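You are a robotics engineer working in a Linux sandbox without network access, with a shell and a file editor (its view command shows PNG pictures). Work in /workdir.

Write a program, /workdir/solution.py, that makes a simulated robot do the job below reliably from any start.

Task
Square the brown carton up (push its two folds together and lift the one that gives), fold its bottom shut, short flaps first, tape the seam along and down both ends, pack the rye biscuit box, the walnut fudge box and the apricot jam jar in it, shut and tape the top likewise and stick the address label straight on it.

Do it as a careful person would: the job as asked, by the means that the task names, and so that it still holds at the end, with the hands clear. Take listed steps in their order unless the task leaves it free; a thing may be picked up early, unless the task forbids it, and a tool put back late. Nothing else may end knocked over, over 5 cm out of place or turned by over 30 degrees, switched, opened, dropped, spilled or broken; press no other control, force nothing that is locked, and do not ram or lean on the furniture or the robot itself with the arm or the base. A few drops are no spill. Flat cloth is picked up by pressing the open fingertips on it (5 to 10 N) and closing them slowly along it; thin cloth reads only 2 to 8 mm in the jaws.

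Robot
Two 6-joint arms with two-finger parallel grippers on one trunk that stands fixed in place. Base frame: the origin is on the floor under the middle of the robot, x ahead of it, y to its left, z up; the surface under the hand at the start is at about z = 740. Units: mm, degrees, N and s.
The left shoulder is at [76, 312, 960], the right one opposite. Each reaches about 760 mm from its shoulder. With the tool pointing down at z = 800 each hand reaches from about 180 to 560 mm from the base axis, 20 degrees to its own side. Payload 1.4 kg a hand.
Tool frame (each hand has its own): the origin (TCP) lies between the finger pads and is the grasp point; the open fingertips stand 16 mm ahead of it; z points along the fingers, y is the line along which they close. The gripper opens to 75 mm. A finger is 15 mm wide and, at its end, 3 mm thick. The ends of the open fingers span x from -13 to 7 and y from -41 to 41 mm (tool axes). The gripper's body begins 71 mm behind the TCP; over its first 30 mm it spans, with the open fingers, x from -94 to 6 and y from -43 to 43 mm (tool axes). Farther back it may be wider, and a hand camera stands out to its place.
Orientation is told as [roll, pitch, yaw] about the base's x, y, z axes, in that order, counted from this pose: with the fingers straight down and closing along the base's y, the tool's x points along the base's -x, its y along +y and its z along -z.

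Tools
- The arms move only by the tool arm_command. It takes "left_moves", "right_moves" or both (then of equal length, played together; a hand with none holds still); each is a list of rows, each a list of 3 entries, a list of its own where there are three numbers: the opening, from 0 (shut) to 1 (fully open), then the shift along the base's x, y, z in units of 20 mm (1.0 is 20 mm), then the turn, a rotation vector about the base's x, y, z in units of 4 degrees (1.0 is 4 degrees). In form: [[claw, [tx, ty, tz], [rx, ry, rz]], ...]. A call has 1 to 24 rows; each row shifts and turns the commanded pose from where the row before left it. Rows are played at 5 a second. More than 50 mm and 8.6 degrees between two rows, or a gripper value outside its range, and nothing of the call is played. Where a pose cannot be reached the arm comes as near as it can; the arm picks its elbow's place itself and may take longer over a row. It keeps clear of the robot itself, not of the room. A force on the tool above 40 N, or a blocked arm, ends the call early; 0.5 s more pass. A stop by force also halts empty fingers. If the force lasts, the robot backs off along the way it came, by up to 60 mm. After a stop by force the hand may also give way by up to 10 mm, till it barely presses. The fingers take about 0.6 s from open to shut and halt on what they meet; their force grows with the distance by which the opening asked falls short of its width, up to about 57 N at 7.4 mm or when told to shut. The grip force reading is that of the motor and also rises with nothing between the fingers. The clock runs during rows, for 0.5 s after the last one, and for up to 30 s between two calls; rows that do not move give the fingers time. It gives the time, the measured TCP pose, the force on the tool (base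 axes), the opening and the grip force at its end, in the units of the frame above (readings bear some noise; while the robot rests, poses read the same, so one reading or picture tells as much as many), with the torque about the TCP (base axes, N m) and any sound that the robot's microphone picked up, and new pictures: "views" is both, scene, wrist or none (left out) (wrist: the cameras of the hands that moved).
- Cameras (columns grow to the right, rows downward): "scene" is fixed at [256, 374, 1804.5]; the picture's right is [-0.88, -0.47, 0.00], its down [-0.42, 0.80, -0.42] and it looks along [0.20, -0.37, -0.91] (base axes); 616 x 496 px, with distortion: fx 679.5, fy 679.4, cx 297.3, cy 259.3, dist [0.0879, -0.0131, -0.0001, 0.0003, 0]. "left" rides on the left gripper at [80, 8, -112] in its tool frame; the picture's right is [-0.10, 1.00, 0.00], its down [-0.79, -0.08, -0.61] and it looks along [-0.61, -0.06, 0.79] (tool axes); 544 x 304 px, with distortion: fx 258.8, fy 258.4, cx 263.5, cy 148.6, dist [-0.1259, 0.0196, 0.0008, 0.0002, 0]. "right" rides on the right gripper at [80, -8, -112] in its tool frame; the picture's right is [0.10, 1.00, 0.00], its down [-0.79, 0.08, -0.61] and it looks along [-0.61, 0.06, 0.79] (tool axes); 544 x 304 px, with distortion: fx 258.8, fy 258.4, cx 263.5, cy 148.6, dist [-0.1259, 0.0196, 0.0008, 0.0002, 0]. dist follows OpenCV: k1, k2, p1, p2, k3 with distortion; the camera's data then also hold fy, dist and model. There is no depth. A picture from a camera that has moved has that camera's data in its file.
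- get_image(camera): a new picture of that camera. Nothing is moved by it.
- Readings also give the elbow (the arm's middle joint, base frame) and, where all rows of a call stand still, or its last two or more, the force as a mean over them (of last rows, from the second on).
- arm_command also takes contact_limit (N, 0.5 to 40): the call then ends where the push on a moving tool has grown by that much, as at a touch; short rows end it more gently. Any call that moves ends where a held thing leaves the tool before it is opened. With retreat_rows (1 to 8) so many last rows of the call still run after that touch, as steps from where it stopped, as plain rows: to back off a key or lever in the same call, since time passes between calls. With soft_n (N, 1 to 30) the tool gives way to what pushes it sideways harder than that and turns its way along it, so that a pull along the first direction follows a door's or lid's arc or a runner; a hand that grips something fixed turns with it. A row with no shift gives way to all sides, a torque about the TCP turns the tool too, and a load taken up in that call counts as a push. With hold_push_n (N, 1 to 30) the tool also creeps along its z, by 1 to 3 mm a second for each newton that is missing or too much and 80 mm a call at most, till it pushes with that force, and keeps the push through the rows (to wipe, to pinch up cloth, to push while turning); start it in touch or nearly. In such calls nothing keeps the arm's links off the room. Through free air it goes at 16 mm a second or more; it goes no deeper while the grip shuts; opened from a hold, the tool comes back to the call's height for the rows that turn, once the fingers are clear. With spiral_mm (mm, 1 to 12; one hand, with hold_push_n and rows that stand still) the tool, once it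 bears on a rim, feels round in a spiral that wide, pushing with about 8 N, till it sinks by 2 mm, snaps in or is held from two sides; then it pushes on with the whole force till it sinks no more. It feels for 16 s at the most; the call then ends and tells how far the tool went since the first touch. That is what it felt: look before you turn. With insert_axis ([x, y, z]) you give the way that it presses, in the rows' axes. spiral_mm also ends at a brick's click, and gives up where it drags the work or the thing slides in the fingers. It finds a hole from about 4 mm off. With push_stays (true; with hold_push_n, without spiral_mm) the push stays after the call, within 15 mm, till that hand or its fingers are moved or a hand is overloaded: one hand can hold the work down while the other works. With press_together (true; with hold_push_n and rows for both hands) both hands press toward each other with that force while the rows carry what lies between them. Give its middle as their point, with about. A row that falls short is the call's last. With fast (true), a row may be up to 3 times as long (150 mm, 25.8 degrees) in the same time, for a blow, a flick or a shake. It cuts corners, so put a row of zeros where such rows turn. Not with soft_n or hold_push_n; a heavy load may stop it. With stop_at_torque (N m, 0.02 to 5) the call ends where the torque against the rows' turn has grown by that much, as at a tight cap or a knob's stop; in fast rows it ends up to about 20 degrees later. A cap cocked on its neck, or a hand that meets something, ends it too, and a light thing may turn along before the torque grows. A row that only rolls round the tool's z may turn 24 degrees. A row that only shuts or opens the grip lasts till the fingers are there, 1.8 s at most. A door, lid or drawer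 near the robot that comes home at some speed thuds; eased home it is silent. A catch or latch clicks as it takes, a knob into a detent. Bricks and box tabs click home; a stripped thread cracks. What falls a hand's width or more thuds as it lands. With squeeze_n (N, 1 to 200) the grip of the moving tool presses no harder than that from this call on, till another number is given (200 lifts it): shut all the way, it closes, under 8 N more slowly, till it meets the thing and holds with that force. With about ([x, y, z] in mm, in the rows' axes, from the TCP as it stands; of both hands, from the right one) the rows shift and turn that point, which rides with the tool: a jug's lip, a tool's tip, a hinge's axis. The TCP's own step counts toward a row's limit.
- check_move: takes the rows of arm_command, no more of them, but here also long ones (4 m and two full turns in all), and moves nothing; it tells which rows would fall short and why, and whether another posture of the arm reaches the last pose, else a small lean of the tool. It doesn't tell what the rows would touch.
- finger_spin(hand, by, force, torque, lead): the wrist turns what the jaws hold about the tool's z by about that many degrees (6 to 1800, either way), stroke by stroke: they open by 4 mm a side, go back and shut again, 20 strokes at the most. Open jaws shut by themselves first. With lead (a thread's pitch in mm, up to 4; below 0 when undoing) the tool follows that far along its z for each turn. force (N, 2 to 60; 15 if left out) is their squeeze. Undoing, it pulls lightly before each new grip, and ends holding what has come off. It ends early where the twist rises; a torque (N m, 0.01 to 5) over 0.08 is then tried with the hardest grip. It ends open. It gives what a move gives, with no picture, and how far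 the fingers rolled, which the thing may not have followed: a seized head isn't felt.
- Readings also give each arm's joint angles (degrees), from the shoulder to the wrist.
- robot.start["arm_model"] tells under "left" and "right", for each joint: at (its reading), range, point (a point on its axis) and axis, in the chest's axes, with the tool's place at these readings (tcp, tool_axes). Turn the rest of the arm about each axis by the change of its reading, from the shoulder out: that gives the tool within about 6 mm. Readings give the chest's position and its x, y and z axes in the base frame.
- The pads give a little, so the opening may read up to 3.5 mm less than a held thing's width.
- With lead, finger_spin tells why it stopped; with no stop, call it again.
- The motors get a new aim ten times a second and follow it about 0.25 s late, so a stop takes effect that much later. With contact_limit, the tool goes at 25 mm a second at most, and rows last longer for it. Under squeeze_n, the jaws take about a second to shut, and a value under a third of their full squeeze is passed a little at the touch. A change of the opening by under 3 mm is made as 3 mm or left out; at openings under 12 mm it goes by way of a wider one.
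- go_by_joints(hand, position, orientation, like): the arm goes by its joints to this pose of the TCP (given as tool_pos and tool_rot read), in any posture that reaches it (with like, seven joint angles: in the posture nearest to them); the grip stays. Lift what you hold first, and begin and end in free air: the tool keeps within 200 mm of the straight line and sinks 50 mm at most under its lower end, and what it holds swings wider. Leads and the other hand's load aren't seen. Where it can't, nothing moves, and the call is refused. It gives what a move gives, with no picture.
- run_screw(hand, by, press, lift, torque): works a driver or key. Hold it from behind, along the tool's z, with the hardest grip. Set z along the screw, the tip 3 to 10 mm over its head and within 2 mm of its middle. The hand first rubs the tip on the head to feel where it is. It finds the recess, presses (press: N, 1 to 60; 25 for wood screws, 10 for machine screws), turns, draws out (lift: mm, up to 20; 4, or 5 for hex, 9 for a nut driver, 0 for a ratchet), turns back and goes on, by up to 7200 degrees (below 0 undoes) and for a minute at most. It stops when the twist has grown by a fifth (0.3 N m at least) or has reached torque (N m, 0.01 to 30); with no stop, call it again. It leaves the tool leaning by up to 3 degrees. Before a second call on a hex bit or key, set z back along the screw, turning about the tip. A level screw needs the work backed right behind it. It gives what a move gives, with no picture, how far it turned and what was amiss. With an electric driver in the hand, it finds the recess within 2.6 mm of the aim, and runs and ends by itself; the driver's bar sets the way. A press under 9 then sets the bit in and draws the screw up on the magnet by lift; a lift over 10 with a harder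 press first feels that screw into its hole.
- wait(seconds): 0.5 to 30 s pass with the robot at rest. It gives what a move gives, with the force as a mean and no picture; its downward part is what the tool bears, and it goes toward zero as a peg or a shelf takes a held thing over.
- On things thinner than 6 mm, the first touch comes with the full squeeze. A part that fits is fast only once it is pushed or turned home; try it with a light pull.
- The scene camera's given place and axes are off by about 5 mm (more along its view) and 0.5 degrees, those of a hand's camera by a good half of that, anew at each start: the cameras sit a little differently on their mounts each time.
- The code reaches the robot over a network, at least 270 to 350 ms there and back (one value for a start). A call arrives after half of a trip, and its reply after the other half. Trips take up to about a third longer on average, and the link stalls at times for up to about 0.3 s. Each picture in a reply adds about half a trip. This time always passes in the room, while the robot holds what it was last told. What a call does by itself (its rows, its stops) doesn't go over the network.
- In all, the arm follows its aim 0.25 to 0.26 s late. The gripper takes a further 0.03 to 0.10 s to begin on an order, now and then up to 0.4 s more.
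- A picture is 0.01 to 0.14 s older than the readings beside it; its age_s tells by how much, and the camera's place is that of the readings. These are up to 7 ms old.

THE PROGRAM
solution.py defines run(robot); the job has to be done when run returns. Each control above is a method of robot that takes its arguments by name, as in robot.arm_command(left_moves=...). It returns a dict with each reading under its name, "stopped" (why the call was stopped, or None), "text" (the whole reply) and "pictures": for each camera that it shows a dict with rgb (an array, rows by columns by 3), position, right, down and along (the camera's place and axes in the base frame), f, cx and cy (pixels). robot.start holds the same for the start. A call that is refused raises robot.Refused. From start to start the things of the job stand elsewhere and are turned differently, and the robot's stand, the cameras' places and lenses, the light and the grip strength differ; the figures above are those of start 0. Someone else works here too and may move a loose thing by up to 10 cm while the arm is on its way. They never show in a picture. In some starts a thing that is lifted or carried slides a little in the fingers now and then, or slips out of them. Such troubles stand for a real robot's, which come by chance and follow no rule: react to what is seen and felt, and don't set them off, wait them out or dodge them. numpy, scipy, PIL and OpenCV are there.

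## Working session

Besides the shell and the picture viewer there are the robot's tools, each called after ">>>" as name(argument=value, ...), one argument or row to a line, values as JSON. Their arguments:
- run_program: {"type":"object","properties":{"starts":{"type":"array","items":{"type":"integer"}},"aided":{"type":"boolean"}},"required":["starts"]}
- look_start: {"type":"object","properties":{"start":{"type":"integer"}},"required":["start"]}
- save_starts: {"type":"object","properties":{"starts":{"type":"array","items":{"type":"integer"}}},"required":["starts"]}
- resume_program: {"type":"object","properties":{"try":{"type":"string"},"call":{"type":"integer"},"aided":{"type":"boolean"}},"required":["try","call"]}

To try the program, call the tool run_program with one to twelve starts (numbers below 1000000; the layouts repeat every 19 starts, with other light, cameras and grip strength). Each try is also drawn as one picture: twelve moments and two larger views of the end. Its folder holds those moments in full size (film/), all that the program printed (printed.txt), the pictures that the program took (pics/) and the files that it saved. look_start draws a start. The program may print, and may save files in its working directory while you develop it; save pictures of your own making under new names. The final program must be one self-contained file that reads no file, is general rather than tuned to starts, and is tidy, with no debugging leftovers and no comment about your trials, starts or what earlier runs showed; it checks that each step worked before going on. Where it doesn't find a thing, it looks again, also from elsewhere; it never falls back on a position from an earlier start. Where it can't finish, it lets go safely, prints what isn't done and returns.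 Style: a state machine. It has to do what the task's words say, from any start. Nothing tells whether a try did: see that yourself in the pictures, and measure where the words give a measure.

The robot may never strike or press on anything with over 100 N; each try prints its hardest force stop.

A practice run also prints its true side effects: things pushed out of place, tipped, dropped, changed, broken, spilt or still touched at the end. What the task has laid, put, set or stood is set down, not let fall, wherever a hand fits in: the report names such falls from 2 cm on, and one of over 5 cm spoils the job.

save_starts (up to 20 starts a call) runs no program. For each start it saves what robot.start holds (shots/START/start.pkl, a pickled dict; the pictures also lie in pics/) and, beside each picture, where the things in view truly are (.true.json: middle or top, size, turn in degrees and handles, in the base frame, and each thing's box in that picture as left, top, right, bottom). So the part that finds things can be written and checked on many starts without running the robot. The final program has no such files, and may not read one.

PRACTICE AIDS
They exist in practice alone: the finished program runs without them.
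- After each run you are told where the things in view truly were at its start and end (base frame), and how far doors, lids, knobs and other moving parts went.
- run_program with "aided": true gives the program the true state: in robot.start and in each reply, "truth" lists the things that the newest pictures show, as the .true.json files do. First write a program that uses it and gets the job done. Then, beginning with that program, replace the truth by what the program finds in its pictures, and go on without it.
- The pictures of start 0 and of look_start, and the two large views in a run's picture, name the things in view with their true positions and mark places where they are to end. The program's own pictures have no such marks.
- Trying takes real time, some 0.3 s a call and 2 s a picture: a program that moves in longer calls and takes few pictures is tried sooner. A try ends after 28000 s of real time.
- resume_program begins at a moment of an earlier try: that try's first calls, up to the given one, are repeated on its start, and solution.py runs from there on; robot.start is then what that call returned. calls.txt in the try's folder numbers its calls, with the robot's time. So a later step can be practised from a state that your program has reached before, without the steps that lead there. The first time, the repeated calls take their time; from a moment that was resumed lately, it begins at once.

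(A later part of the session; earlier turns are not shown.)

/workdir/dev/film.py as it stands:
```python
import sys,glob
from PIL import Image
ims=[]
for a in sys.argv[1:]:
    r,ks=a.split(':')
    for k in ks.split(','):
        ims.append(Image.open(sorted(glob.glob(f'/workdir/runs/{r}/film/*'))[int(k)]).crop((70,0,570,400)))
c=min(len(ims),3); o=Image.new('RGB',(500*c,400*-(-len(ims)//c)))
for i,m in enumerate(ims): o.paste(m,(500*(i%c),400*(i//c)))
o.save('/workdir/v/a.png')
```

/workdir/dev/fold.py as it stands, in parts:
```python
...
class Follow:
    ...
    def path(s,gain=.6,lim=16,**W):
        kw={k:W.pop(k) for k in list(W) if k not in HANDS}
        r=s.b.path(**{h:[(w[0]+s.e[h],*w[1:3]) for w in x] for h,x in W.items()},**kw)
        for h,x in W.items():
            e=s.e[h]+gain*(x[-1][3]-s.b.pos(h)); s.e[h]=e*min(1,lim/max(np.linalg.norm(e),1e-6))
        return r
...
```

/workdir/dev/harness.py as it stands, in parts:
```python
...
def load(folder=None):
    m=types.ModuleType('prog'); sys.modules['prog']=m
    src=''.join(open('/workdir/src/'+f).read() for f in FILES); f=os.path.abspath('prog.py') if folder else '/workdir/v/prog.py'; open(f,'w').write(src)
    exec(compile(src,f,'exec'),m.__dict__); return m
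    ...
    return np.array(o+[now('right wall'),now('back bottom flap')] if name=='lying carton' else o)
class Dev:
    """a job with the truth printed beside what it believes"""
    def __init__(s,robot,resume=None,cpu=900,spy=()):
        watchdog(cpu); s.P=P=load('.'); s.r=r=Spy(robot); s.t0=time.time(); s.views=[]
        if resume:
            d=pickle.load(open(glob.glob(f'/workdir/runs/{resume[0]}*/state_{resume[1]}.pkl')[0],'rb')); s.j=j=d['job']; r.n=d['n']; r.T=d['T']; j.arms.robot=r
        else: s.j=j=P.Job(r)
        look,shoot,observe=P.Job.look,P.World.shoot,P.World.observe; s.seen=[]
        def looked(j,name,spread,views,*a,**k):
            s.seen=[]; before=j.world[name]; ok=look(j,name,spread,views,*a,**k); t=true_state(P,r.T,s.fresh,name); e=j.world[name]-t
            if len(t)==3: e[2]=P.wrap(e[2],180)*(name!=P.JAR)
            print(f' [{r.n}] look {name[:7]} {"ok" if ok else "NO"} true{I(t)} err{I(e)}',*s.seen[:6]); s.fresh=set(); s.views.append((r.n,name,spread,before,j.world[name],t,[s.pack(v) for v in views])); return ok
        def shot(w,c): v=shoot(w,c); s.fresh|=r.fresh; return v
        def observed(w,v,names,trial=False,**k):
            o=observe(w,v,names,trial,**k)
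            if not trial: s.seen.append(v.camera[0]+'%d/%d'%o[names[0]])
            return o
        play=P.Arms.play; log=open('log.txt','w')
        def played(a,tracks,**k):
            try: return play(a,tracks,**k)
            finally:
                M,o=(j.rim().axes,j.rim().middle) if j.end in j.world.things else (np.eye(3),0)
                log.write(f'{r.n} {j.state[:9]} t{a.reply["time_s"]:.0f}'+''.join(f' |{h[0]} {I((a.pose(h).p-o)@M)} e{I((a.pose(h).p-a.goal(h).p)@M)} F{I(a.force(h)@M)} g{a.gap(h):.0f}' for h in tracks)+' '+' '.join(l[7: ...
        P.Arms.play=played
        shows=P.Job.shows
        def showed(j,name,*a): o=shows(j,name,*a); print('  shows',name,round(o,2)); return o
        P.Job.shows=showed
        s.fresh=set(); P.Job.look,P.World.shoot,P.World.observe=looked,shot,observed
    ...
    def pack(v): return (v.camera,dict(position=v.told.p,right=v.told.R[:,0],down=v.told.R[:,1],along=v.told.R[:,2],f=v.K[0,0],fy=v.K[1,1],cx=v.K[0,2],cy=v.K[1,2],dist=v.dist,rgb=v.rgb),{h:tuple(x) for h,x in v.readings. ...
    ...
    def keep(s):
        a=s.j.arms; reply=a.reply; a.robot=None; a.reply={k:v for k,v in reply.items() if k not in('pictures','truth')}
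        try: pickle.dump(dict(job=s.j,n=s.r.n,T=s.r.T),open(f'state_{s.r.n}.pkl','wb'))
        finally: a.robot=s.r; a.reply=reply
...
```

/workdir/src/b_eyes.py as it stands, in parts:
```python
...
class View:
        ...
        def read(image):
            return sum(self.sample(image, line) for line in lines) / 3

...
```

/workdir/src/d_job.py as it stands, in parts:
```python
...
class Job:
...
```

>>> run_program(
  starts=[14,36,7,1,9,0],
  aided=true,
)

```text
start 14: the program ran to its end; ended at 443 s after 174 calls; force stops 0; side effects: parcel right bottom is still touched; picture: runs/110_start14/film.png
truly, at the start (base frame, mm): brown carton middle [344.0, 83.0, 742.0], turned -83.0 degrees; rye biscuit box middle [333.0, 250.0, 760.0], turned -179.0 degrees; brown carton inside top [297.0, 78.0, 818.0], turned -83.0 degrees; walnut fudge box middle [223.0, 294.0, 758.0], turned -80.0 degrees; apricot jam jar middle [456.0, 313.0, 765.0], turned -113.0 degrees; address label middle [401.0, -246.0, 815.0], turned -87.0 degrees; brown carton back bottom flap middle [271.0, -76.0, 751.0], turned to 0.0 degrees (shut 90.0, open 0.0); brown carton back wall middle [362.0, -65.0, 751.0], turned to 178.0 degrees (shut 90.0, open 0.0); brown carton front bottom flap middle [253.0, 73.0, 742.0], turned to 0.0 degrees (shut 90.0, open 0.0); brown carton left bottom flap middle [254.0, 98.0, 748.0], turned to 0.0 degrees (shut 90.0, open 0.0); brown carton left wall middle [341.0, 108.0, 748.0], turned to 2.0 degrees (shut 90.0, open 0.0); brown carton back top flap middle [453.0, -54.0, 751.0], turned to 0.0 degrees (shut 90.0, open 0.0); brown carton left top flap middle [428.0, 119.0, 748.0], turned to 0.0 degrees (shut 90.0,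 open 0.0); brown carton front top flap middle [435.0, 94.0, 742.0], turned to 0.0 degrees (shut 90.0, open 0.0); label feeder middle [431.0, -244.0, 777.0], turned -87.0 degrees; parcel leaflet middle [669.0, -6.0, 873.0], turned -94.0 degrees
truly, at the end (base frame, mm): brown carton middle [334.0, -5.0, 868.0], turned -47.0 degrees; rye biscuit box middle [323.0, 313.0, 760.0], turned -173.0 degrees; walnut fudge box middle [223.0, 294.0, 758.0], turned -80.0 degrees; apricot jam jar middle [456.0, 313.0, 765.0], turned -113.0 degrees; brown carton right bottom flap middle [448.0, -17.0, 955.0], turned to 11.6 degrees (shut 90.0, open 0.0); brown carton back bottom flap middle [439.0, 114.0, 960.0], turned to -8.8 degrees (shut 90.0, open 0.0); brown carton left bottom flap middle [341.0, 103.0, 933.0], turned to 66.4 degrees (shut 90.0, open 0.0); brown carton right wall middle [455.0, -22.0, 869.0], turned to 95.8 degrees (shut 90.0, open 0.0); brown carton front bottom flap middle [330.0, -10.0, 959.0], turned to -8.1 degrees (shut 90.0, open 0.0); brown carton back wall middle [435.0, 110.0, 869.0], turned to 84.2 degrees (shut 90.0, open 0.0); brown carton left wall middle [315.0, 127.0, 869.0], turned to 95.8 degrees (shut 90.0, open 0.0); brown carton right top flap middle [455.0, -22.0, 781.0], turned to -1.1 degrees (shut 90.0, open 0.0); brown carton front top flap middle [339.0, -1.0, 777.0], turned to 8.8 degrees (shut 90.0, open 0.0); brown carton back top flap middle [436.0, 111.0, 778.0], turned to 0.3 degrees (shut 90.0, open 0.0); brown carton left top flap middle [316.0, 127.0, 781.0], turned to 1.4 degrees (shut 90.0, open 0.0); parcel leaflet middle [669.0, -6.0, 873.0], turned -94.0 degrees
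truly, parts that move: brown carton back bottom flap turns from 90 (shut) to 0 (open) degrees: 0 at the start, -42.5 to 28.4 on the way, -8.8 at the end; brown carton back wall turns from 90 (shut) to 0 (open) degrees: 178 at the start, 45 to 178 on the way, 84.2 at the end; brown carton front bottom flap turns from 90 (shut) to 0 (open) degrees: 0 at the start, -8.2 to 0.2 on the way, -8.1 at the end; brown carton left bottom flap turns from 90 (shut) to 0 (open) degrees: 0 at the start, -2.6 to 125.4 on the way, 66.4 at the end; brown carton left wall turns from 90 (shut) to 0 (open) degrees: 2 at the start, 2 to 135 on the way, 95.8 at the end; brown carton back top flap turns from 90 (shut) to 0 (open) degrees: 0 at the start, -2.2 to 1.3 on the way, 0.3 at the end; brown carton left top flap turns from 90 (shut) to 0 (open) degrees: 0 at the start, 0 to 4.5 on the way, 1.4 at the end; brown carton front top flap turns from 90 (shut) to 0 (open) degrees: 0 at the start, 0 to 8.8 on the way, 8.8 at the end
 survey fl(7,0) fe(4,-2) gu(1,0) ry(10,-1) wa(10,1) ap(10,-2)
== 40 make_room bot (58s)
== 40 push_aside bot (62s)
 [47] look rye bis ok true(323,313,-173) err(10,0,-1) l31/44 s24/51
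 [47] look walnut  ok true(223,294,-80) err(9,1,-1) l5/6 s41/41
 [47] look apricot ok true(456,313,-113) err(8,-3,0) l32/36 s10/15
== 47 make_room bot (71s)
 [56] look flat ca ok true(340,105,-92) err(7,-4,-1) s99/196 l76/88 r83/90
== 56 make_room bot (90s)
 [65] look flat ca ok true(331,120,-88) err(8,-4,-1) s107/155 l74/84 r79/84
== 65 make_room bot (109s)
== 65 square bot (115s)
 [70] look flat ca ok true(331,120,-88) err(8,-4,-1) s76/118 l78/117 r112/215
  shows lying carton 0.49
  shows flat carton 0.11
 [92] look lying c ok true(327,115,-91,29,-) err(7,-3,-1,0,-) s70/107 l1/111 r71/91
== 92 overbend bot (151s)
== 104 stand_up bot (179s)
 [107] look lying c ok true(326,-30,-92,92,0) err(6,-4,0,0,1) s129/215 r119/259
== 114 place_carton bot (197s)
 [120] look bottom ok true(424,15,158,1,-1,0,4,0) err(8,-5,-1,0,2,-1,3,-2) s58/88 r90/186 l131/229
== 127 place_carton bot (212s)
 [132] look bottom ok true(420,20,151,0,-1,0,1,0) err(8,-5,-1,1,2,-1,1,-2) s58/88 r100/193 l120/234
== 132 turn_gun bot (216s)
 [135] look gun ok true(363,-420,-7) err(-3,-7,1) r42/62 s0/0
== 144 spread bot (229s)
== 148 fold_short bot (236s)
 [153] look bottom ok true(420,16,152,-1,-1,0,-6,-8) err(9,-5,-1,0,1,0,0,-2) s56/88 r104/201 l120/255
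== 170 fold_long bot (265s)
TROUBLE fold_long Trouble('the left flap is not in the fingers') st=j.state; j.step(); s.keep()
 [174]  true(384,52,133,6,66,12,-9,-8) l(86,84,52)F(1,-1,0) r(-6,-41,7)F(-1,1,12)

start 36: the program ran to its end; ended at 252 s after 94 calls; force stops 0; side effects: parcel back bottom is still touched; picture: runs/110_start36/film.png
truly, at the start (base frame, mm): rye biscuit box middle [431.0, 424.0, 760.0], turned -55.0 degrees; brown carton inside top [365.0, 142.0, 818.0], turned -121.0 degrees; walnut fudge box middle [281.0, 378.0, 758.0], turned 2.0 degrees; apricot jam jar middle [532.0, 348.0, 765.0], turned -98.0 degrees; address label middle [481.0, -161.0, 815.0], turned -89.0 degrees; brown carton back bottom flap middle [250.0, 36.0, 751.0], turned to 0.0 degrees (shut 90.0, open 0.0); brown carton back wall middle [328.0, -11.0, 751.0], turned to 178.0 degrees (shut 90.0, open 0.0); brown carton back top flap middle [407.0, -58.0, 751.0], turned to 0.0 degrees (shut 90.0, open 0.0); brown carton front bottom flap middle [327.0, 165.0, 742.0], turned to 0.0 degrees (shut 90.0, open 0.0); brown carton left bottom flap middle [343.0, 184.0, 748.0], turned to 0.0 degrees (shut 90.0, open 0.0); brown carton left wall middle [418.0, 139.0, 748.0], turned to 2.0 degrees (shut 90.0, open 0.0); brown carton front top flap middle [483.0, 71.0, 742.0], turned to 0.0 degrees (shut 90.0, open 0.0); brown carton left top flap middle [493.0, 95.0, 748.0], turned to 0.0 degrees (shut 90.0, open 0.0); label feeder middle [512.0, -160.0, 777.0], turned -89.0 degrees; red tape gun middle [418.0, -348.0, 769.0], turned -13.0 degrees
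truly, at the end (base frame, mm): brown carton middle [396.0, 4.0, 790.0], turned -136.0 degrees; rye biscuit box middle [431.0, 424.0, 760.0], turned -55.0 degrees; walnut fudge box middle [281.0, 378.0, 758.0], turned 2.0 degrees; apricot jam jar middle [532.0, 348.0, 765.0], turned -98.0 degrees; address label middle [481.0, -161.0, 815.0], turned -89.0 degrees; brown carton back bottom flap middle [365.0, 3.0, 966.0], turned to -0.2 degrees (shut 90.0, open 0.0); brown carton right bottom flap middle [280.0, -39.0, 895.0], turned to 0.0 degrees (shut 90.0, open 0.0); brown carton back wall middle [422.0, -57.0, 929.0], turned to 99.0 degrees (shut 90.0, open 0.0); brown carton left bottom flap middle [428.0, 101.0, 896.0], turned to 0.0 degrees (shut 90.0, open 0.0); brown carton front bottom flap middle [338.0, 64.0, 828.0], turned to 0.4 degrees (shut 90.0, open 0.0); brown carton right wall middle [335.0, -97.0, 859.0], turned to 81.0 degrees (shut 90.0, open 0.0); brown carton left wall middle [483.0, 43.0, 860.0], turned to 81.0 degrees (shut 90.0, open 0.0); brown carton back top flap middle [480.0, -118.0, 891.0], turned to 0.0 degrees (shut 90.0, open 0.0); brown carton right top flap middle [390.0, -155.0, 823.0], turned to -0.2 degrees (shut 90.0, open 0.0); brown carton left top flap middle [538.0, -14.0, 824.0], turned to 0.1 degrees (shut 90.0, open 0.0); brown carton front top flap middle [454.0, -57.0, 755.0], turned to 3.6 degrees (shut 90.0, open 0.0)
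truly, parts that move: brown carton back bottom flap turns from 90 (shut) to 0 (open) degrees: 0 at the start, -13.2 to 0 on the way, -0.2 at the end; brown carton back wall turns from 90 (shut) to 0 (open) degrees: 178 at the start, 45 to 178 on the way, 99 at the end; brown carton back top flap turns from 90 (shut) to 0 (open) degrees: 0 at the start, 0 to 0 on the way, 0 at the end; brown carton front bottom flap turns from 90 (shut) to 0 (open) degrees: 0 at the start, 0 to 0.4 on the way, 0.4 at the end; brown carton left bottom flap turns from 90 (shut) to 0 (open) degrees: 0 at the start, 0 to 0 on the way, 0 at the end; brown carton left wall turns from 90 (shut) to 0 (open) degrees: 2 at the start, 2 to 135 on the way, 81 at the end; brown carton front top flap turns from 90 (shut) to 0 (open) degrees: 0 at the start, 0 to 3.6 on the way, 3.6 at the end; brown carton left top flap turns from 90 (shut) to 0 (open) degrees: 0 at the start, 0 to 6.3 on the way, 0.1 at the end
 survey fl(-9,0) fe(-9,0) gu(-8,0) ry(-10,-1) wa(-10,-1) ap(-11,0)
== 37 make_room bot (52s)
 [46] look flat ca ok true(413,133,-120) err(-10,-1,0) s90/120 l72/87 r75/83
== 46 make_room bot (68s)
== 46 square bot (70s)
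 [51] look flat ca ok true(413,133,-120) err(-10,1,0) s161/212 l87/122 r80/103
  shows lying carton 0.64
  shows flat carton 0.25
 [74] look lying c ok true(406,133,-121,29,0) err(-11,1,0,5,0) s169/237 l28/80 r30/70
== 74 overbend bot (109s)
== 86 stand_up bot (138s)
 [89] look lying c ok true(332,13,-121,92,0) err(-9,2,0,0,-1) s125/170 r103/195
   [93] ['stopped in row 12 (right hand): the held thing left the tool; the commanded pose is now the measured one']
TROUBLE stand_up Blocked('stopped in row 12 (right hand): the held thing left the tool; the commanded pose is now the measured one') touched = self.play({hand: track + track[-1:] * rest for hand, track i
 [94]  true(396,4,-136,81,0)

start 7: the program ran to its end; ended at 388 s after 148 calls; force stops 0; side effects: parcel right is still touched; parcel right bottom is still touched; picture: runs/110_start7/film.png
truly, at the start (base frame, mm): brown carton middle [359.0, 25.0, 742.0], turned -90.0 degrees; rye biscuit box middle [400.0, 240.0, 760.0], turned -90.0 degrees; brown carton inside top [312.0, 25.0, 818.0], turned -90.0 degrees; walnut fudge box middle [305.0, 212.0, 758.0], turned -80.0 degrees; apricot jam jar middle [495.0, 230.0, 765.0], turned -90.0 degrees; address label middle [485.0, -320.0, 815.0], turned -90.0 degrees; brown carton back wall middle [359.0, -125.0, 751.0], turned to 178.0 degrees (shut 90.0, open 0.0); brown carton back bottom flap middle [268.0, -125.0, 751.0], turned to 0.0 degrees (shut 90.0, open 0.0); brown carton back top flap middle [451.0, -125.0, 751.0], turned to 0.0 degrees (shut 90.0, open 0.0); brown carton front bottom flap middle [268.0, 25.0, 742.0], turned to 0.0 degrees (shut 90.0, open 0.0); brown carton left wall middle [359.0, 50.0,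 748.0], turned to 2.0 degrees (shut 90.0, open 0.0); brown carton left bottom flap middle [272.0, 50.0, 748.0], turned to 0.0 degrees (shut 90.0, open 0.0); brown carton left top flap middle [447.0, 50.0, 748.0], turned to 0.0 degrees (shut 90.0, open 0.0); brown carton front top flap middle [451.0, 25.0, 742.0], turned to 0.0 degrees (shut 90.0, open 0.0); label feeder middle [515.0, -320.0, 777.0], turned -90.0 degrees; red tape gun middle [386.0, -455.0, 769.0], turned 0.0 degrees
truly, at the end (base frame, mm): brown carton middle [348.0, -14.0, 871.0], turned -47.0 degrees; rye biscuit box middle [400.0, 240.0, 760.0], turned -90.0 degrees; brown carton inside top [405.0, 37.0, 918.0], turned -47.0 degrees; walnut fudge box middle [305.0, 212.0, 758.0], turned -80.0 degrees; apricot jam jar middle [495.0, 230.0, 765.0], turned -90.0 degrees; address label middle [485.0, -320.0, 815.0], turned -90.0 degrees; brown carton right bottom flap middle [460.0, -23.0, 953.0], turned to 22.5 degrees (shut 90.0, open 0.0); brown carton back bottom flap middle [456.0, 101.0, 963.0], turned to -7.1 degrees (shut 90.0, open 0.0); brown carton left bottom flap middle [357.0, 92.0, 938.0], turned to 66.6 degrees (shut 90.0, open 0.0); brown carton right wall middle [470.0, -31.0, 868.0], turned to 95.0 degrees (shut 90.0, open 0.0); brown carton front bottom flap middle [346.0, -21.0, 962.0], turned to -9.4 degrees (shut 90.0, open 0.0); brown carton back wall middle [451.0, 101.0, 872.0], turned to 85.0 degrees (shut 90.0, open 0.0); brown carton left wall middle [329.0, 117.0, 875.0], turned to 95.0 degrees (shut 90.0, open 0.0); brown carton right top flap middle [468.0, -29.0, 781.0], turned to -1.4 degrees (shut 90.0, open 0.0); brown carton front top flap middle [351.0,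 -7.0, 780.0], turned to 9.5 degrees (shut 90.0, open 0.0); brown carton back top flap middle [449.0, 104.0, 781.0], turned to -1.5 degrees (shut 90.0, open 0.0)
truly, parts that move: brown carton back wall turns from 90 (shut) to 0 (open) degrees: 178 at the start, 45 to 178 on the way, 85 at the end; brown carton back bottom flap turns from 90 (shut) to 0 (open) degrees: 0 at the start, -25.2 to 28.6 on the way, -7.1 at the end; brown carton back top flap turns from 90 (shut) to 0 (open) degrees: 0 at the start, -2 to 3.9 on the way, -1.5 at the end; brown carton front bottom flap turns from 90 (shut) to 0 (open) degrees: 0 at the start, -9.5 to 0.1 on the way, -9.4 at the end; brown carton left wall turns from 90 (shut) to 0 (open) degrees: 2 at the start, 2 to 135 on the way, 95 at the end; brown carton left bottom flap turns from 90 (shut) to 0 (open) degrees: 0 at the start, -6.4 to 126.1 on the way, 66.6 at the end; brown carton left top flap turns from 90 (shut) to 0 (open) degrees: 0 at the start, 0 to 3.8 on the way, 1 at the end; brown carton front top flap turns from 90 (shut) to 0 (open) degrees: 0 at the start, 0 to 14.1 on the way, 9.5 at the end
 survey fl(-7,1) fe(-5,3) gu(-5,3) ry(-9,0) wa(-8,0) ap(-9,1)
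== 38 make_room bot (54s)
== 38 square bot (55s)
 [43] look flat ca ok true(359,25,-90) err(-7,1,1) s125/236 l89/140 r101/201
  shows lying carton 0.64
  shows flat carton 0.15
 [65] look lying c ok true(356,24,-90,29,-) err(-8,2,0,2,-) s149/246 l33/56 r64/89
== 65 overbend bot (91s)
== 77 stand_up bot (124s)
 [80] look lying c ok true(356,-58,-92,92,0) err(-6,3,1,-1,1) s84/135 r121/290
== 87 place_carton bot (148s)
 [93] look bottom ok true(457,-6,166,4,-1,0,6,0) err(-6,3,-1,0,0,0,0,2) s128/250 r69/189 l111/249
== 100 place_carton bot (164s)
 [105] look bottom ok true(444,11,150,0,-1,0,2,0) err(-5,4,1,0,-1,1,1,0) s133/303 r83/181 l133/227
== 105 turn_gun bot (168s)
 [108] look gun ok true(386,-455,0) err(-6,1,2) r50/71 s25/39
== 117 spread bot (181s)
== 122 fold_short bot (189s)
 [127] look bottom ok true(443,10,151,0,-1,0,-7,-10) err(-5,2,0,0,-1,1,0,1) s169/339 r72/160 l135/268
== 144 fold_long bot (222s)
TROUBLE fold_long Trouble('the left flap is not in the fingers') st=j.state; j.step(); s.keep()
 [148]  true(399,42,133,5,67,22,-7,-9) l(87,83,54)F(2,0,1) r(-5,-39,7)F(0,0,18)

start 1: the program ran to its end; ended at 408 s after 151 calls; force stops 0; side effects: parcel right bottom is still touched; picture: runs/110_start1/film.png
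truly, at the start (base frame, mm): rye biscuit box middle [361.0, 370.0, 760.0], turned 61.0 degrees; brown carton inside top [299.0, 126.0, 818.0], turned -119.0 degrees; walnut fudge box middle [221.0, 379.0, 758.0], turned -113.0 degrees; apricot jam jar middle [464.0, 309.0, 765.0], turned -80.0 degrees; address label middle [389.0, -215.0, 815.0], turned -92.0 degrees; brown carton back wall middle [267.0, -28.0, 751.0], turned to 178.0 degrees (shut 90.0, open 0.0); brown carton back bottom flap middle [188.0, 16.0, 751.0], turned to 0.0 degrees (shut 90.0, open 0.0); brown carton back top flap middle [347.0, -72.0, 751.0], turned to 0.0 degrees (shut 90.0, open 0.0); brown carton left wall middle [353.0, 125.0, 748.0], turned to 2.0 degrees (shut 90.0, open 0.0); brown carton front bottom flap middle [261.0, 147.0, 742.0], turned to 0.0 degrees (shut 90.0, open 0.0); brown carton left bottom flap middle [276.0, 167.0, 748.0], turned to 0.0 degrees (shut 90.0, open 0.0); brown carton front top flap middle [420.0, 59.0, 742.0], turned to 0.0 degrees (shut 90.0, open 0.0); brown carton left top flap middle [429.0, 82.0, 748.0], turned to 0.0 degrees (shut 90.0, open 0.0); label feeder middle [419.0, -216.0, 777.0], turned -92.0 degrees; parcel leaflet middle [653.0, 90.0, 873.0], turned -90.0 degrees; red tape gun middle [320.0, -387.0, 769.0], turned -2.0 degrees
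truly, at the end (base frame, mm): brown carton middle [317.0, -2.0, 870.0], turned -50.0 degrees; rye biscuit box middle [361.0, 371.0, 760.0], turned 60.0 degrees; brown carton inside top [376.0, 47.0, 917.0], turned -50.0 degrees; walnut fudge box middle [221.0, 379.0, 758.0], turned -113.0 degrees; apricot jam jar middle [464.0, 309.0, 765.0], turned -80.0 degrees; address label middle [389.0, -215.0, 815.0], turned -92.0 degrees; brown carton right bottom flap middle [427.0, -17.0, 954.0], turned to 20.5 degrees (shut 90.0, open 0.0); brown carton back bottom flap middle [430.0, 110.0, 961.0], turned to -8.9 degrees (shut 90.0, open 0.0); brown carton left bottom flap middle [331.0, 105.0, 935.0], turned to 67.6 degrees (shut 90.0, open 0.0); brown carton right wall middle [437.0, -25.0, 869.0], turned to 95.5 degrees (shut 90.0, open 0.0); brown carton front bottom flap middle [313.0, -7.0, 961.0], turned to -8.8 degrees (shut 90.0, open 0.0); brown carton back wall middle [425.0, 108.0, 870.0], turned to 84.5 degrees (shut 90.0, open 0.0); brown carton left wall middle [305.0, 131.0, 871.0], turned to 95.5 degrees (shut 90.0, open 0.0); brown carton right top flap middle [436.0, -24.0, 781.0], turned to -0.0 degrees (shut 90.0, open 0.0); brown carton front top flap middle [319.0, 1.0, 779.0], turned to 5.4 degrees (shut 90.0, open 0.0); brown carton back top flap middle [424.0, 109.0, 779.0], turned to -0.4 degrees (shut 90.0, open 0.0)
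truly, parts that move: brown carton back wall turns from 90 (shut) to 0 (open) degrees: 178 at the start, 45 to 178 on the way, 84.5 at the end; brown carton back bottom flap turns from 90 (shut) to 0 (open) degrees: 0 at the start, -30.3 to 26.5 on the way, -8.9 at the end; brown carton back top flap turns from 90 (shut) to 0 (open) degrees: 0 at the start, -0.4 to 1.3 on the way, -0.4 at the end; brown carton left wall turns from 90 (shut) to 0 (open) degrees: 2 at the start, 2 to 135 on the way, 95.5 at the end; brown carton front bottom flap turns from 90 (shut) to 0 (open) degrees: 0 at the start, -8.9 to 0.2 on the way, -8.8 at the end; brown carton left bottom flap turns from 90 (shut) to 0 (open) degrees: 0 at the start, 0 to 126.6 on the way, 67.6 at the end; brown carton front top flap turns from 90 (shut) to 0 (open) degrees: 0 at the start, 0 to 5.4 on the way, 5.4 at the end; brown carton left top flap turns from 90 (shut) to 0 (open) degrees: 0 at the start, 0 to 0 on the way, 0 at the end
 survey fl(6,1) fe(4,1) gu(1,3) ry(7,0) wa(7,1) ap(6,0)
== 37 make_room bot (53s)
== 37 push_aside bot (61s)
 [44] look rye bis ok true(361,370,61) err(7,0,-1) l51/62 s25/34
 [44] look walnut  ok true(221,379,-113) err(7,0,-1) l4/11 s31/32
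 [44] look apricot ok true(464,309,-80) err(7,0,0) l0/3 s0/21 s14/21 l5/5 s14/21
== 44 make_room bot (71s)
 [53] look flat ca ok true(404,173,-101) err(5,-1,0) s102/213 l65/80 r69/88
== 53 make_room bot (96s)
== 53 square bot (100s)
 [58] look flat ca ok true(404,173,-101) err(5,0,0) s139/261 l86/121 r72/118
  shows lying carton 0.62
  shows flat carton 0.12
 [81] look lying c ok true(406,174,-101,36,0) err(6,1,-1,1,0) s169/298 l25/45 r54/65
== 81 overbend bot (145s)
== 93 stand_up bot (179s)
 [96] look lying c ok true(377,34,-103,92,0) err(5,0,-1,0,-1) s42/107 r122/251
== 103 place_carton bot (201s)
 [108] look bottom ok true(410,16,146,1,0,0,7,0) err(6,-1,-1,0,-1,1,1,0) s144/351 r91/212 l121/254
== 108 turn_gun bot (209s)
 [111] look gun ok true(320,-387,-2) err(0,0,1) r45/75 s25/49
== 120 spread bot (222s)
== 125 fold_short bot (230s)
 [130] look bottom ok true(409,13,146,1,0,0,-9,-9) err(7,0,0,0,-2,0,0,0) s147/349 r98/217 l132/259
== 147 fold_long bot (261s)
TROUBLE fold_long Trouble('the left flap is not in the fingers') st=j.state; j.step(); s.keep()
 [151]  true(370,52,130,6,68,20,-9,-9) l(88,84,55)F(-1,0,0) r(-6,-37,8)F(0,2,17)

start 9: the program ran to its end; ended at 208 s after 82 calls; force stops 0; side effects: none; picture: runs/110_start9/film.png
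truly, at the start (base frame, mm): brown carton middle [470.0, 184.0, 742.0], turned -83.0 degrees; rye biscuit box middle [464.0, 438.0, 760.0], turned -89.0 degrees; brown carton inside top [423.0, 178.0, 818.0], turned -83.0 degrees; walnut fudge box middle [321.0, 403.0, 758.0], turned 153.0 degrees; apricot jam jar middle [556.0, 411.0, 765.0], turned -73.0 degrees; address label middle [525.0, -125.0, 815.0], turned -99.0 degrees; brown carton back bottom flap middle [399.0, 24.0, 751.0], turned to 0.0 degrees (shut 90.0, open 0.0); brown carton left bottom flap middle [380.0, 198.0, 748.0], turned to 0.0 degrees (shut 90.0, open 0.0); brown carton front bottom flap middle [379.0, 172.0, 742.0], turned to 0.0 degrees (shut 90.0, open 0.0); brown carton back wall middle [489.0, 36.0, 751.0], turned to 178.0 degrees (shut 90.0, open 0.0); brown carton left wall middle [467.0, 209.0, 748.0], turned to 2.0 degrees (shut 90.0, open 0.0); label feeder middle [556.0, -129.0, 777.0], turned -99.0 degrees; brown carton back top flap middle [580.0, 47.0, 751.0], turned to 0.0 degrees (shut 90.0, open 0.0); brown carton left top flap middle [554.0, 220.0, 748.0], turned to 0.0 degrees (shut 90.0, open 0.0); brown carton front top flap middle [561.0, 196.0, 742.0], turned to 0.0 degrees (shut 90.0, open 0.0); red tape gun middle [462.0, -321.0, 769.0], turned 9.0 degrees
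truly, at the end (base frame, mm): brown carton middle [456.0, 204.0, 742.0], turned -94.0 degrees; rye biscuit box middle [464.0, 438.0, 760.0], turned -89.0 degrees; brown carton inside top [409.0, 207.0, 818.0], turned -94.0 degrees; walnut fudge box middle [321.0, 403.0, 758.0], turned 153.0 degrees; apricot jam jar middle [556.0, 411.0, 765.0], turned -73.0 degrees; address label middle [525.0, -125.0, 815.0], turned -99.0 degrees; brown carton left wall middle [458.0, 239.0, 781.0], turned to 28.4 degrees (shut 90.0, open 0.0); brown carton back wall middle [447.0, 72.0, 817.0], turned to 151.6 degrees (shut 90.0, open 0.0); brown carton left bottom flap middle [371.0, 245.0, 781.0], turned to 0.0 degrees (shut 90.0, open 0.0); brown carton left top flap middle [546.0, 233.0, 781.0], turned to 0.0 degrees (shut 90.0, open 0.0); brown carton right wall middle [445.0, 37.0, 778.0], turned to 28.4 degrees (shut 90.0, open 0.0); brown carton back bottom flap middle [356.0, 79.0, 817.0], turned to 0.0 degrees (shut 90.0, open 0.0); brown carton front bottom flap middle [365.0, 210.0, 742.0], turned to 0.3 degrees (shut 90.0, open 0.0); brown carton front top flap middle [547.0, 198.0, 742.0], turned to 0.0 degrees (shut 90.0, open 0.0); brown carton right bottom flap middle [357.0, 44.0, 778.0], turned to 0.0 degrees (shut 90.0, open 0.0); brown carton back top flap middle [538.0, 66.0, 817.0], turned to 0.0 degrees (shut 90.0, open 0.0)
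truly, parts that move: brown carton back bottom flap turns from 90 (shut) to 0 (open) degrees: 0 at the start, 0 to 0 on the way, 0 at the end; brown carton left bottom flap turns from 90 (shut) to 0 (open) degrees: 0 at the start, 0 to 0 on the way, 0 at the end; brown carton front bottom flap turns from 90 (shut) to 0 (open) degrees: 0 at the start, 0 to 0.3 on the way, 0.3 at the end; brown carton back wall turns from 90 (shut) to 0 (open) degrees: 178 at the start, 78.2 to 178 on the way, 151.6 at the end; brown carton left wall turns from 90 (shut) to 0 (open) degrees: 2 at the start, 2 to 101.8 on the way, 28.4 at the end; brown carton back top flap turns from 90 (shut) to 0 (open) degrees: 0 at the start, 0 to 0 on the way, 0 at the end; brown carton left top flap turns from 90 (shut) to 0 (open) degrees: 0 at the start, 0 to 0 on the way, 0 at the end; brown carton front top flap turns from 90 (shut) to 0 (open) degrees: 0 at the start, 0 to 0.1 on the way, 0 at the end
 survey fl(8,-8) fe(-1,-11) gu(-5,-6) ry(14,-9) wa(15,-6) ap(12,-12)
== 36 make_room bot (49s)
 [46] look flat ca ok true(457,198,-93) err(8,-9,-1) s61/84 l74/82 r80/88
== 46 make_room bot (70s)
== 46 square bot (71s)
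 [51] look flat ca ok true(457,198,-93) err(7,-10,-1) s121/165 l82/114 r101/199
  shows lying carton 0.49
  shows flat carton 0.16
 [75] look lying c ok true(456,195,-93,28,0) err(8,-8,-2,2,0) s126/214 l0/82 r61/100
== 75 overbend bot (109s)
   [80] ["right hand out of reach, approached as far as the arm can: row 1 (row 1: the arm can't take that pose from thi"]
TROUBLE overbend Trouble('the fold slipped from the fingers') st=j.state; j.step(); s.keep()
 [82]  true(456,204,-94,28,0)

start 0: the program ran to its end; ended at 352 s after 139 calls; force stops 0; side effects: parcel right is still touched; parcel right bottom is still touched; picture: runs/110_start0/film.png
truly, at the start (base frame, mm): brown carton middle [464.0, -26.0, 742.0], turned -94.0 degrees; rye biscuit box middle [474.0, 175.0, 760.0], turned -97.0 degrees; brown carton inside top [417.0, -23.0, 818.0], turned -94.0 degrees; walnut fudge box middle [352.0, 171.0, 758.0], turned -72.0 degrees; apricot jam jar middle [603.0, 167.0, 765.0], turned -63.0 degrees; address label middle [590.0, -358.0, 815.0], turned -83.0 degrees; brown carton back bottom flap middle [364.0, -169.0, 751.0], turned to 0.0 degrees (shut 90.0, open 0.0); brown carton back wall middle [455.0, -175.0, 751.0], turned to 178.0 degrees (shut 90.0, open 0.0); brown carton front bottom flap middle [373.0, -20.0, 742.0], turned to 0.0 degrees (shut 90.0, open 0.0); brown carton left bottom flap middle [379.0, 5.0, 748.0], turned to 0.0 degrees (shut 90.0, open 0.0); brown carton back top flap middle [546.0, -181.0, 751.0], turned to 0.0 degrees (shut 90.0, open 0.0); brown carton left wall middle [466.0, 0.0, 748.0], turned to 2.0 degrees (shut 90.0, open 0.0); brown carton front top flap middle [555.0, -31.0, 742.0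], turned to 0.0 degrees (shut 90.0, open 0.0); brown carton left top flap middle [553.0, -6.0, 748.0], turned to 0.0 degrees (shut 90.0, open 0.0); label feeder middle [621.0, -355.0, 777.0], turned -83.0 degrees; red tape gun middle [463.0, -523.0, 769.0], turned 8.0 degrees
truly, at the end (base frame, mm): brown carton middle [360.0, -63.0, 868.0], turned -47.0 degrees; rye biscuit box middle [474.0, 175.0, 760.0], turned -97.0 degrees; brown carton inside top [416.0, -11.0, 915.0], turned -47.0 degrees; walnut fudge box middle [352.0, 171.0, 758.0], turned -72.0 degrees; apricot jam jar middle [603.0, 167.0, 765.0], turned -63.0 degrees; address label middle [590.0, -358.0, 815.0], turned -83.0 degrees; brown carton right bottom flap middle [468.0, -71.0, 953.0], turned to 23.1 degrees (shut 90.0, open 0.0); brown carton back bottom flap middle [466.0, 56.0, 960.0], turned to -10.2 degrees (shut 90.0, open 0.0); brown carton left bottom flap middle [368.0, 46.0, 932.0], turned to 67.8 degrees (shut 90.0, open 0.0); brown carton right wall middle [480.0, -80.0, 868.0], turned to 96.1 degrees (shut 90.0, open 0.0); brown carton front bottom flap middle [354.0, -68.0, 958.0], turned to -10.5 degrees (shut 90.0, open 0.0); brown carton back wall middle [462.0, 53.0, 869.0], turned to 83.9 degrees (shut 90.0, open 0.0); brown carton left wall middle [342.0, 70.0, 868.0], turned to 96.1 degrees (shut 90.0, open 0.0); brown carton right top flap middle [480.0, -79.0, 781.0], turned to -0.0 degrees (shut 90.0, open 0.0); brown carton front top flap middle [366.0, -57.0, 777.0], turned to 11.5 degrees (shut 90.0, open 0.0); brown carton back top flap middle [462.0, 53.0, 778.0], turned to 0.1 degrees (shut 90.0, open 0.0)
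truly, parts that move: brown carton back bottom flap turns from 90 (shut) to 0 (open) degrees: 0 at the start, -36.4 to 28.3 on the way, -10.2 at the end; brown carton back wall turns from 90 (shut) to 0 (open) degrees: 178 at the start, 45 to 178 on the way, 83.9 at the end; brown carton front bottom flap turns from 90 (shut) to 0 (open) degrees: 0 at the start, -10.6 to 0.4 on the way, -10.5 at the end; brown carton left bottom flap turns from 90 (shut) to 0 (open) degrees: 0 at the start, -0.4 to 126.8 on the way, 67.8 at the end; brown carton back top flap turns from 90 (shut) to 0 (open) degrees: 0 at the start, -0.4 to 8.5 on the way, 0.1 at the end; brown carton left wall turns from 90 (shut) to 0 (open) degrees: 2 at the start, 2 to 135 on the way, 96.1 at the end; brown carton front top flap turns from 90 (shut) to 0 (open) degrees: 0 at the start, 0 to 11.5 on the way, 11.5 at the end; brown carton left top flap turns from 90 (shut) to 0 (open) degrees: 0 at the start, 0 to 5 on the way, 1.3 at the end
 survey fl(11,6) fe(14,8) gu(14,7) ry(9,6) wa(9,3) ap(7,7)
== 38 make_room bot (51s)
== 38 square bot (51s)
 [43] look flat ca ok true(464,-26,-94) err(11,7,1) s127/178 l87/118 r94/167
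  shows lying carton 0.63
  shows flat carton 0.25
 [69] look lying c ok true(462,-29,-97,31,-) err(11,7,1,1,-) s151/231 l22/73 r56/78
== 69 overbend bot (89s)
== 81 stand_up bot (118s)
 [84] look lying c ok true(460,-49,-97,92,0) err(10,6,1,-1,-1) s163/237 r130/276
== 91 place_carton bot (139s)
 [96] look bottom ok true(450,-37,150,2,0,0,7,0) err(11,7,0,1,0,-1,1,-1) s176/393 r86/211 l110/244
== 96 turn_gun bot (146s)
 [99] look gun ok true(463,-523,8) err(13,5,1) r37/70 s28/41
== 108 spread bot (160s)
== 113 fold_short bot (169s)
 [118] look bottom ok true(450,-39,150,1,0,0,-6,-11) err(12,7,0,1,0,-1,-1,0) s154/285 r79/165 l151/300
== 135 fold_long bot (198s)
TROUBLE fold_long Trouble('the left flap is not in the fingers') st=j.state; j.step(); s.keep()
 [139]  true(410,-6,133,6,68,23,-10,-10) l(89,85,54)F(0,1,0) r(-6,-40,7)F(0,0,12)
```

```bash
cd /workdir; grep -E "fold_" runs/110_start0/log.txt; ls runs/110_start0/film; cd dev; python film.py 110_start0:9,10,11 110_start7:9,10,11
```

```text
114 fold_shor t300 |r (-28,-137,116) e(-1,-3,2) F(3,-2,-2) g75 
116 fold_shor t303 |l (118,119,106) e(-1,3,-2) F(-3,1,1) g75 
119 fold_shor t310 |l (147,-3,49) e(3,0,-4) F(0,1,2) g0 
120 fold_shor t313 |r (-94,-11,72) e(-3,-5,3) F(-2,1,0) g75 
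121 fold_shor t315 |l (121,0,54) e(1,3,-2) F(2,0,-1) g0 |r (-68,-6,68) e(-1,-3,1) F(-4,2,2) g75 
122 fold_shor t317 |l (105,-2,50) e(4,3,-9) F(8,0,1) g0 |r (-57,-8,71) e(-16,0,4) F(-4,-1,-1) g75 
123 fold_shor t319 |l (83,-1,52) e(9,2,-13) F(8,1,-1) g0 |r (-64,-6,69) e(-18,0,2) F(0,-3,-2) g75 
124 fold_shor t320 |l (62,-1,41) e(5,2,-3) F(9,0,1) g0 |r (-68,-6,68) e(-15,-1,0) F(-4,2,-1) g75 
125 fold_shor t323 |l (45,4,8) e(-10,-1,8) F(-2,0,5) g0 |r (-73,-6,71) e(-7,-2,2) F(-4,3,1) g75 
126 fold_shor t326 |l (100,3,37) e(1,1,-3) F(-2,0,-1) g0 
127 fold_shor t330 |l (94,11,-11) e(-15,-1,8) F(0,-1,3) g0 
128 fold_shor t332 |l (91,11,-5) e(-9,1,4) F(1,0,2) g0 |r (-66,-33,80) e(-1,-3,1) F(-4,3,2) g75 
129 fold_shor t334 |l (79,9,1) e(-6,0,1) F(2,-1,2) g0 |r (-33,-38,78) e(-3,-2,3) F(-4,2,3) g75 
130 fold_shor t336 |l (83,10,0) e(-5,1,0) F(1,-1,-1) g0 |r (-27,-37,71) e(-2,-1,4) F(3,-3,-1) g75 
131 fold_shor t337 |l (87,11,-2) e(-5,1,1) F(-3,0,2) g0 |r (-23,-34,54) e(-1,-2,4) F(3,-3,-2) g75 
132 fold_shor t339 |l (94,11,-7) e(-7,0,2) F(0,1,1) g0 |r (-25,-25,23) e(1,-3,4) F(-5,4,4) g75 
133 fold_shor t341 |r (-16,-29,17) e(-5,1,3) F(-5,5,4) g75 
134 fold_shor t343 |r (-3,-39,7) e(-8,7,11) F(-1,1,13) g75 
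135 fold_shor t345 |l (95,9,33) e(2,2,-5) F(-2,-1,1) g0 
136 fold_long t347 |l (141,82,69) e(-1,-4,-2) F(-3,-1,0) g45 
137 fold_long t349 |l (91,84,53) e(0,-2,-2) F(4,-1,2) g45 
138 fold_long t351 |l (89,85,54) e(-1,-1,-1) F(0,1,0) g0 
00_0s.png
01_23s.png
02_45s.png
03_74s.png
04_104s.png
05_121s.png
06_153s.png
07_173s.png
08_222s.png
09_261s.png
10_304s.png
11_352s.png
```

View /workdir/v/a.png

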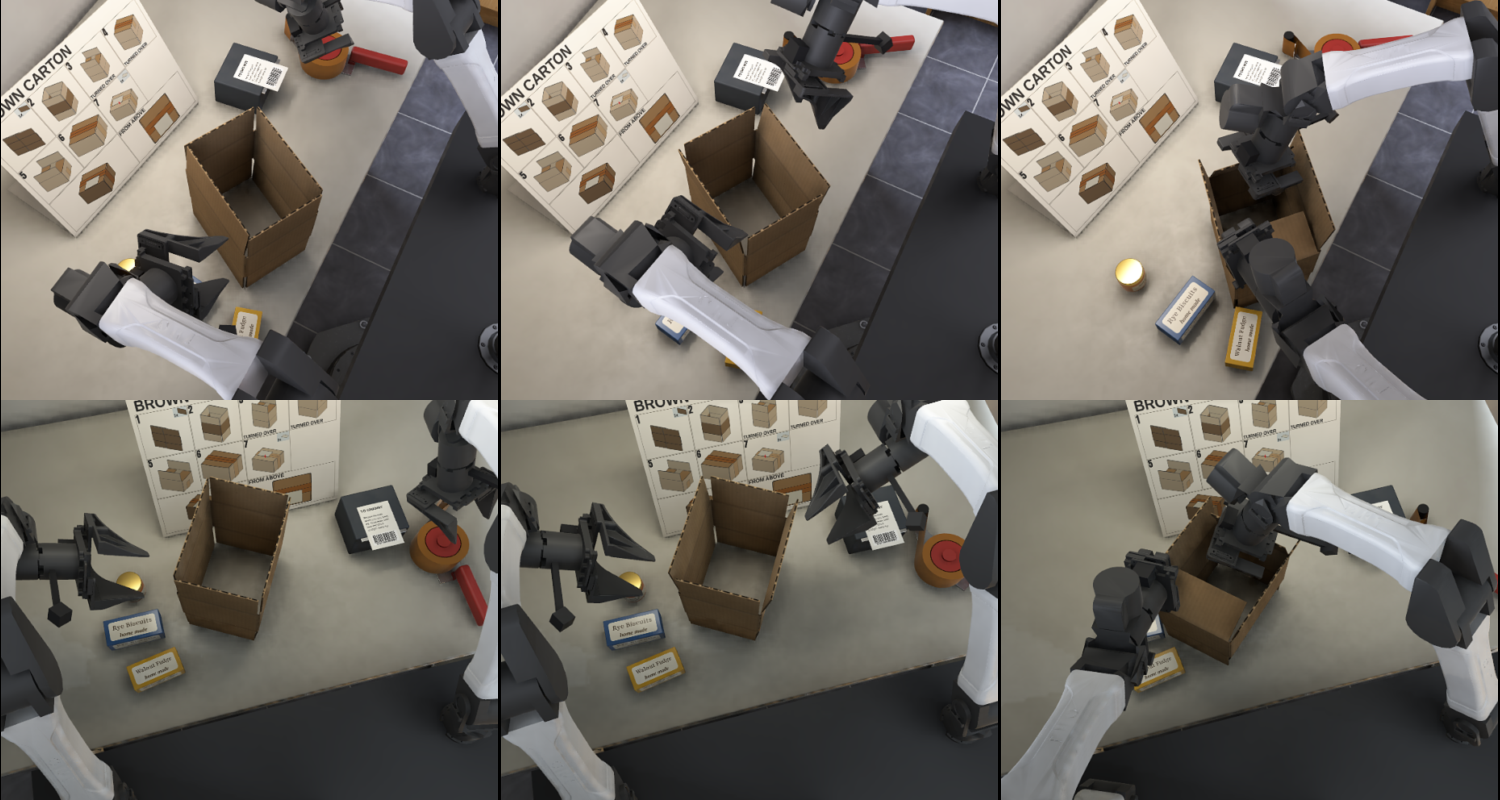

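```bash
cd /workdir/dev; cat > e.py <<'EOF'
s=open('harness.py').read()
s=s.replace("""        if resume:
            d=pickle.load(open(glob.glob(f'/workdir/runs/{resume[0]}*/state_{resume[1]}.pkl')[0],'rb')); s.j=j=d['job']; r.n=d['n']; r.T=d['T']; j.arms.robot=r
""","""        if robot.start['time_s']>0:
            hits=sorted(glob.glob(f'/workdir/runs/*/state_*_{key(robot.start)}.pkl'))
            if not hits:
                for f in sorted(glob.glob('/workdir/runs/110*/state_*.pkl')):
                    if key(pickle.load(open(f,'rb'))['job'].arms.reply)==key(robot.start): hits=[f]; break
            d=pickle.load(open(hits[-1],'rb')); s.j=j=d['job']; r.n=d['n']; r.T=d['T']; j.arms.robot=r
            for k,v in vars(P.Job(r)).items(): vars(j).setdefault(k,v) if k!='scene' else 0
""")
s=s.replace("class Dev:","def key(x): return '%.1f_%.0f_%.0f'%(x['time_s'],x['left_tool_pos'][0],x['right_tool_pos'][1])\nclass Dev:")
s=s.replace("open(f'state_{s.r.n}.pkl','wb')","open(f'state_{s.r.n}_{key(s.r.last)}.pkl','wb')")
open('harness.py','w').write(s)
EOF
python e.py; grep -n "P.Job(r)" harness.py; python - <<'EOF'
import pickle,sys
sys.path.insert(0,'.')
from harness import *
P=load()
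d=pickle.load(open('/workdir/runs/110_start0/state_113.pkl','rb')); print(d['job'].arms.reply.keys(), key(d['job'].arms.reply))
EOF
sed -n 108,116p ../runs/110_start0/calls.txt | cut -c1-150; cat x_fold.py | head -60
```

```text
57:            for k,v in vars(P.Job(r)).items(): vars(j).setdefault(k,v) if k!='scene' else 0
58:        else: s.j=j=P.Job(r)
dict_keys(['stopped', 'text', 'time_s', 'left_tool_pos', 'left_tool_rot', 'left_ft_force', 'left_wrist_torque', 'left_finger_gap', 'left_grip_force', 'left_joint angles', 'left_elbow', 'right_tool_pos', 'right_tool_rot', 'right_ft_force', 'right_wrist_torque', 'right_finger_gap', 'right_grip_force', 'right_joint angles', 'right_elbow', "left joints allow a turn about the tool's z of", "right joints allow a turn about the tool's z of", 'chest position', 'chest axes']) 297.7_469_-85
108 280.3 s arm_command
109 283.6 s arm_command
110 289.0 s arm_command
111 290.9 s arm_command
112 296.6 s arm_command
113 297.7 s arm_command
114 300.0 s arm_command
115 300.4 s get_image
116 303.3 s arm_command
import sys; sys.path.insert(0,'/workdir/dev')
from fold import *
def run(robot):
    b=Bot(robot); b.verb=200
    def see():
        b.img(); t=b.T['brown carton']; a=az(t['yaw']); return Box(V(*t['centre'][:2],848)+76*az(t['yaw']-90),t['yaw'])
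    def rep(tag):
        n=see(); print(b.n,tag,*[I((b.pos(h)-k.C)@k.M)+'F'+I(b.F(h)@k.M) for h in HANDS],'box',I((n.C-k.C)@k.M),n.T-k.T,end=''); b.angles()
    k=see(); b.swing(**spread(k,1,-10,120)); b.go(**spread(k,1,-10,78),v=12); b.go(**spread(k,1,0,75),v=10); b.go(**spread(k,1,20,72,3.5),v=10); b.go(**spread(k,1,40,64,4),v=10); rep('spread')
    b.go(**spread(k,1,-5,75),v=15); b.go(**spread(k,1,-5,125)); rep('spread')
    k=see(); L=pN(k,0,35); R=pF(k,0,25)
    b.swing(left=(L[0]+Z*70,L[1],0),right=(R[0]+Z*90,R[1],1)); b.go(left=L,right=R,v=15); rep('pre')
    b.go(left=pN(k,0,0),right=pF(k,0,0),v=6)
    for W in (((12,12),(25,25),(35,32)),((50,40),(65,48),(80,55),(97,62)),((97,75),(97,90))):
        b.path(left=[pN(k,A,0) for A,_ in W],right=[pF(k,B,0) for _,B in W],v=8); rep(str(W[-1]))
    b.go(left=pN(k,95,0,r=42),right=pFork(k,-6,10,(0,0,-5)),v=6); rep('fork')
    L=pN(k,90,25,r=20,ff=0); b.go(left=L,right=pFork(k,-8,0,(0,0,-12)),v=8); rep('fork2')
    L2=pL(k,-10,30); b.path(left=[(k.at(140,20,60),L[1]),(k.at(150,110,80),L2[1]),L2],v=20); rep('preL')
    b.go(left=pL(k,0,0),v=6)
    for W in ((12,25),(40,55),(70,90)):
        b.path(left=[pL(k,A,0) for A in W],right=[pFork(k,-8,0,(0,3*np.cos(np.radians(W[-1])),-12))],v=8); rep('L%d'%W[-1])
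    b.go(left=pL(k,90,0,F=(0,0,-13)),v=6); rep('anchor')
    R=pR(k,-10,30); b.path(right=[pFork(k,40),(k.at(-10,-60,115),RF(k,0,55)),(k.at(0,-135,100),R[1],0),R],v=20); rep('preR')
    b.go(right=pR(k,0,0),v=6)
    for W in ((12,25),(40,55),(70,90)):
        b.path(right=[pR(k,A,0) for A in W],left=[pL(k,90,0,F=(0,-3*np.cos(np.radians(W[-1])),-13))],v=8); rep('R%d'%W[-1])
    b.go(right=pR(k,90,0,F=(0,0,-6)),v=6)
    b.path(left=[pL(k,60,0,ff=0),pL(k,35,12,ff=0),pHold(k,75,o=15,s=90),pHold(k,45,o=5)],v=15); rep('prehold')
    b.path(left=[pHold(k,20,8),pHold(k,2,16)],v=8); rep('hold')
    b.by('right',Z*70-k.d*40); b.swing(right=(V(330,-400,960),D,1)); rep('held'); b.img('left'); b.wait(.5)
```

```bash
cd /workdir/dev; cat > e.py <<'EOF'
s=open('harness.py').read()
s=s.replace("for k,v in vars(P.Job(r)).items(): vars(j).setdefault(k,v) if k!='scene' else 0","""new=P.Job(types.SimpleNamespace(start=dict(robot.start,pictures={'scene':s.pack(j.scene)[1]})))
            for old,fresh in ((j,new),(j.arms,new.arms),(j.world,new.world)):
                for k,v in vars(fresh).items(): vars(old).setdefault(k,v)""")
open('harness.py','w').write(s)
EOF
python e.py; cd ..; cat > solution.py <<'EOF'
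import sys; sys.path.insert(0,'/workdir/dev')
from harness import *
def run(robot): Dev(robot,spy=('fold_short',)).run(most=1)
EOF
```

```text
(no output)
```

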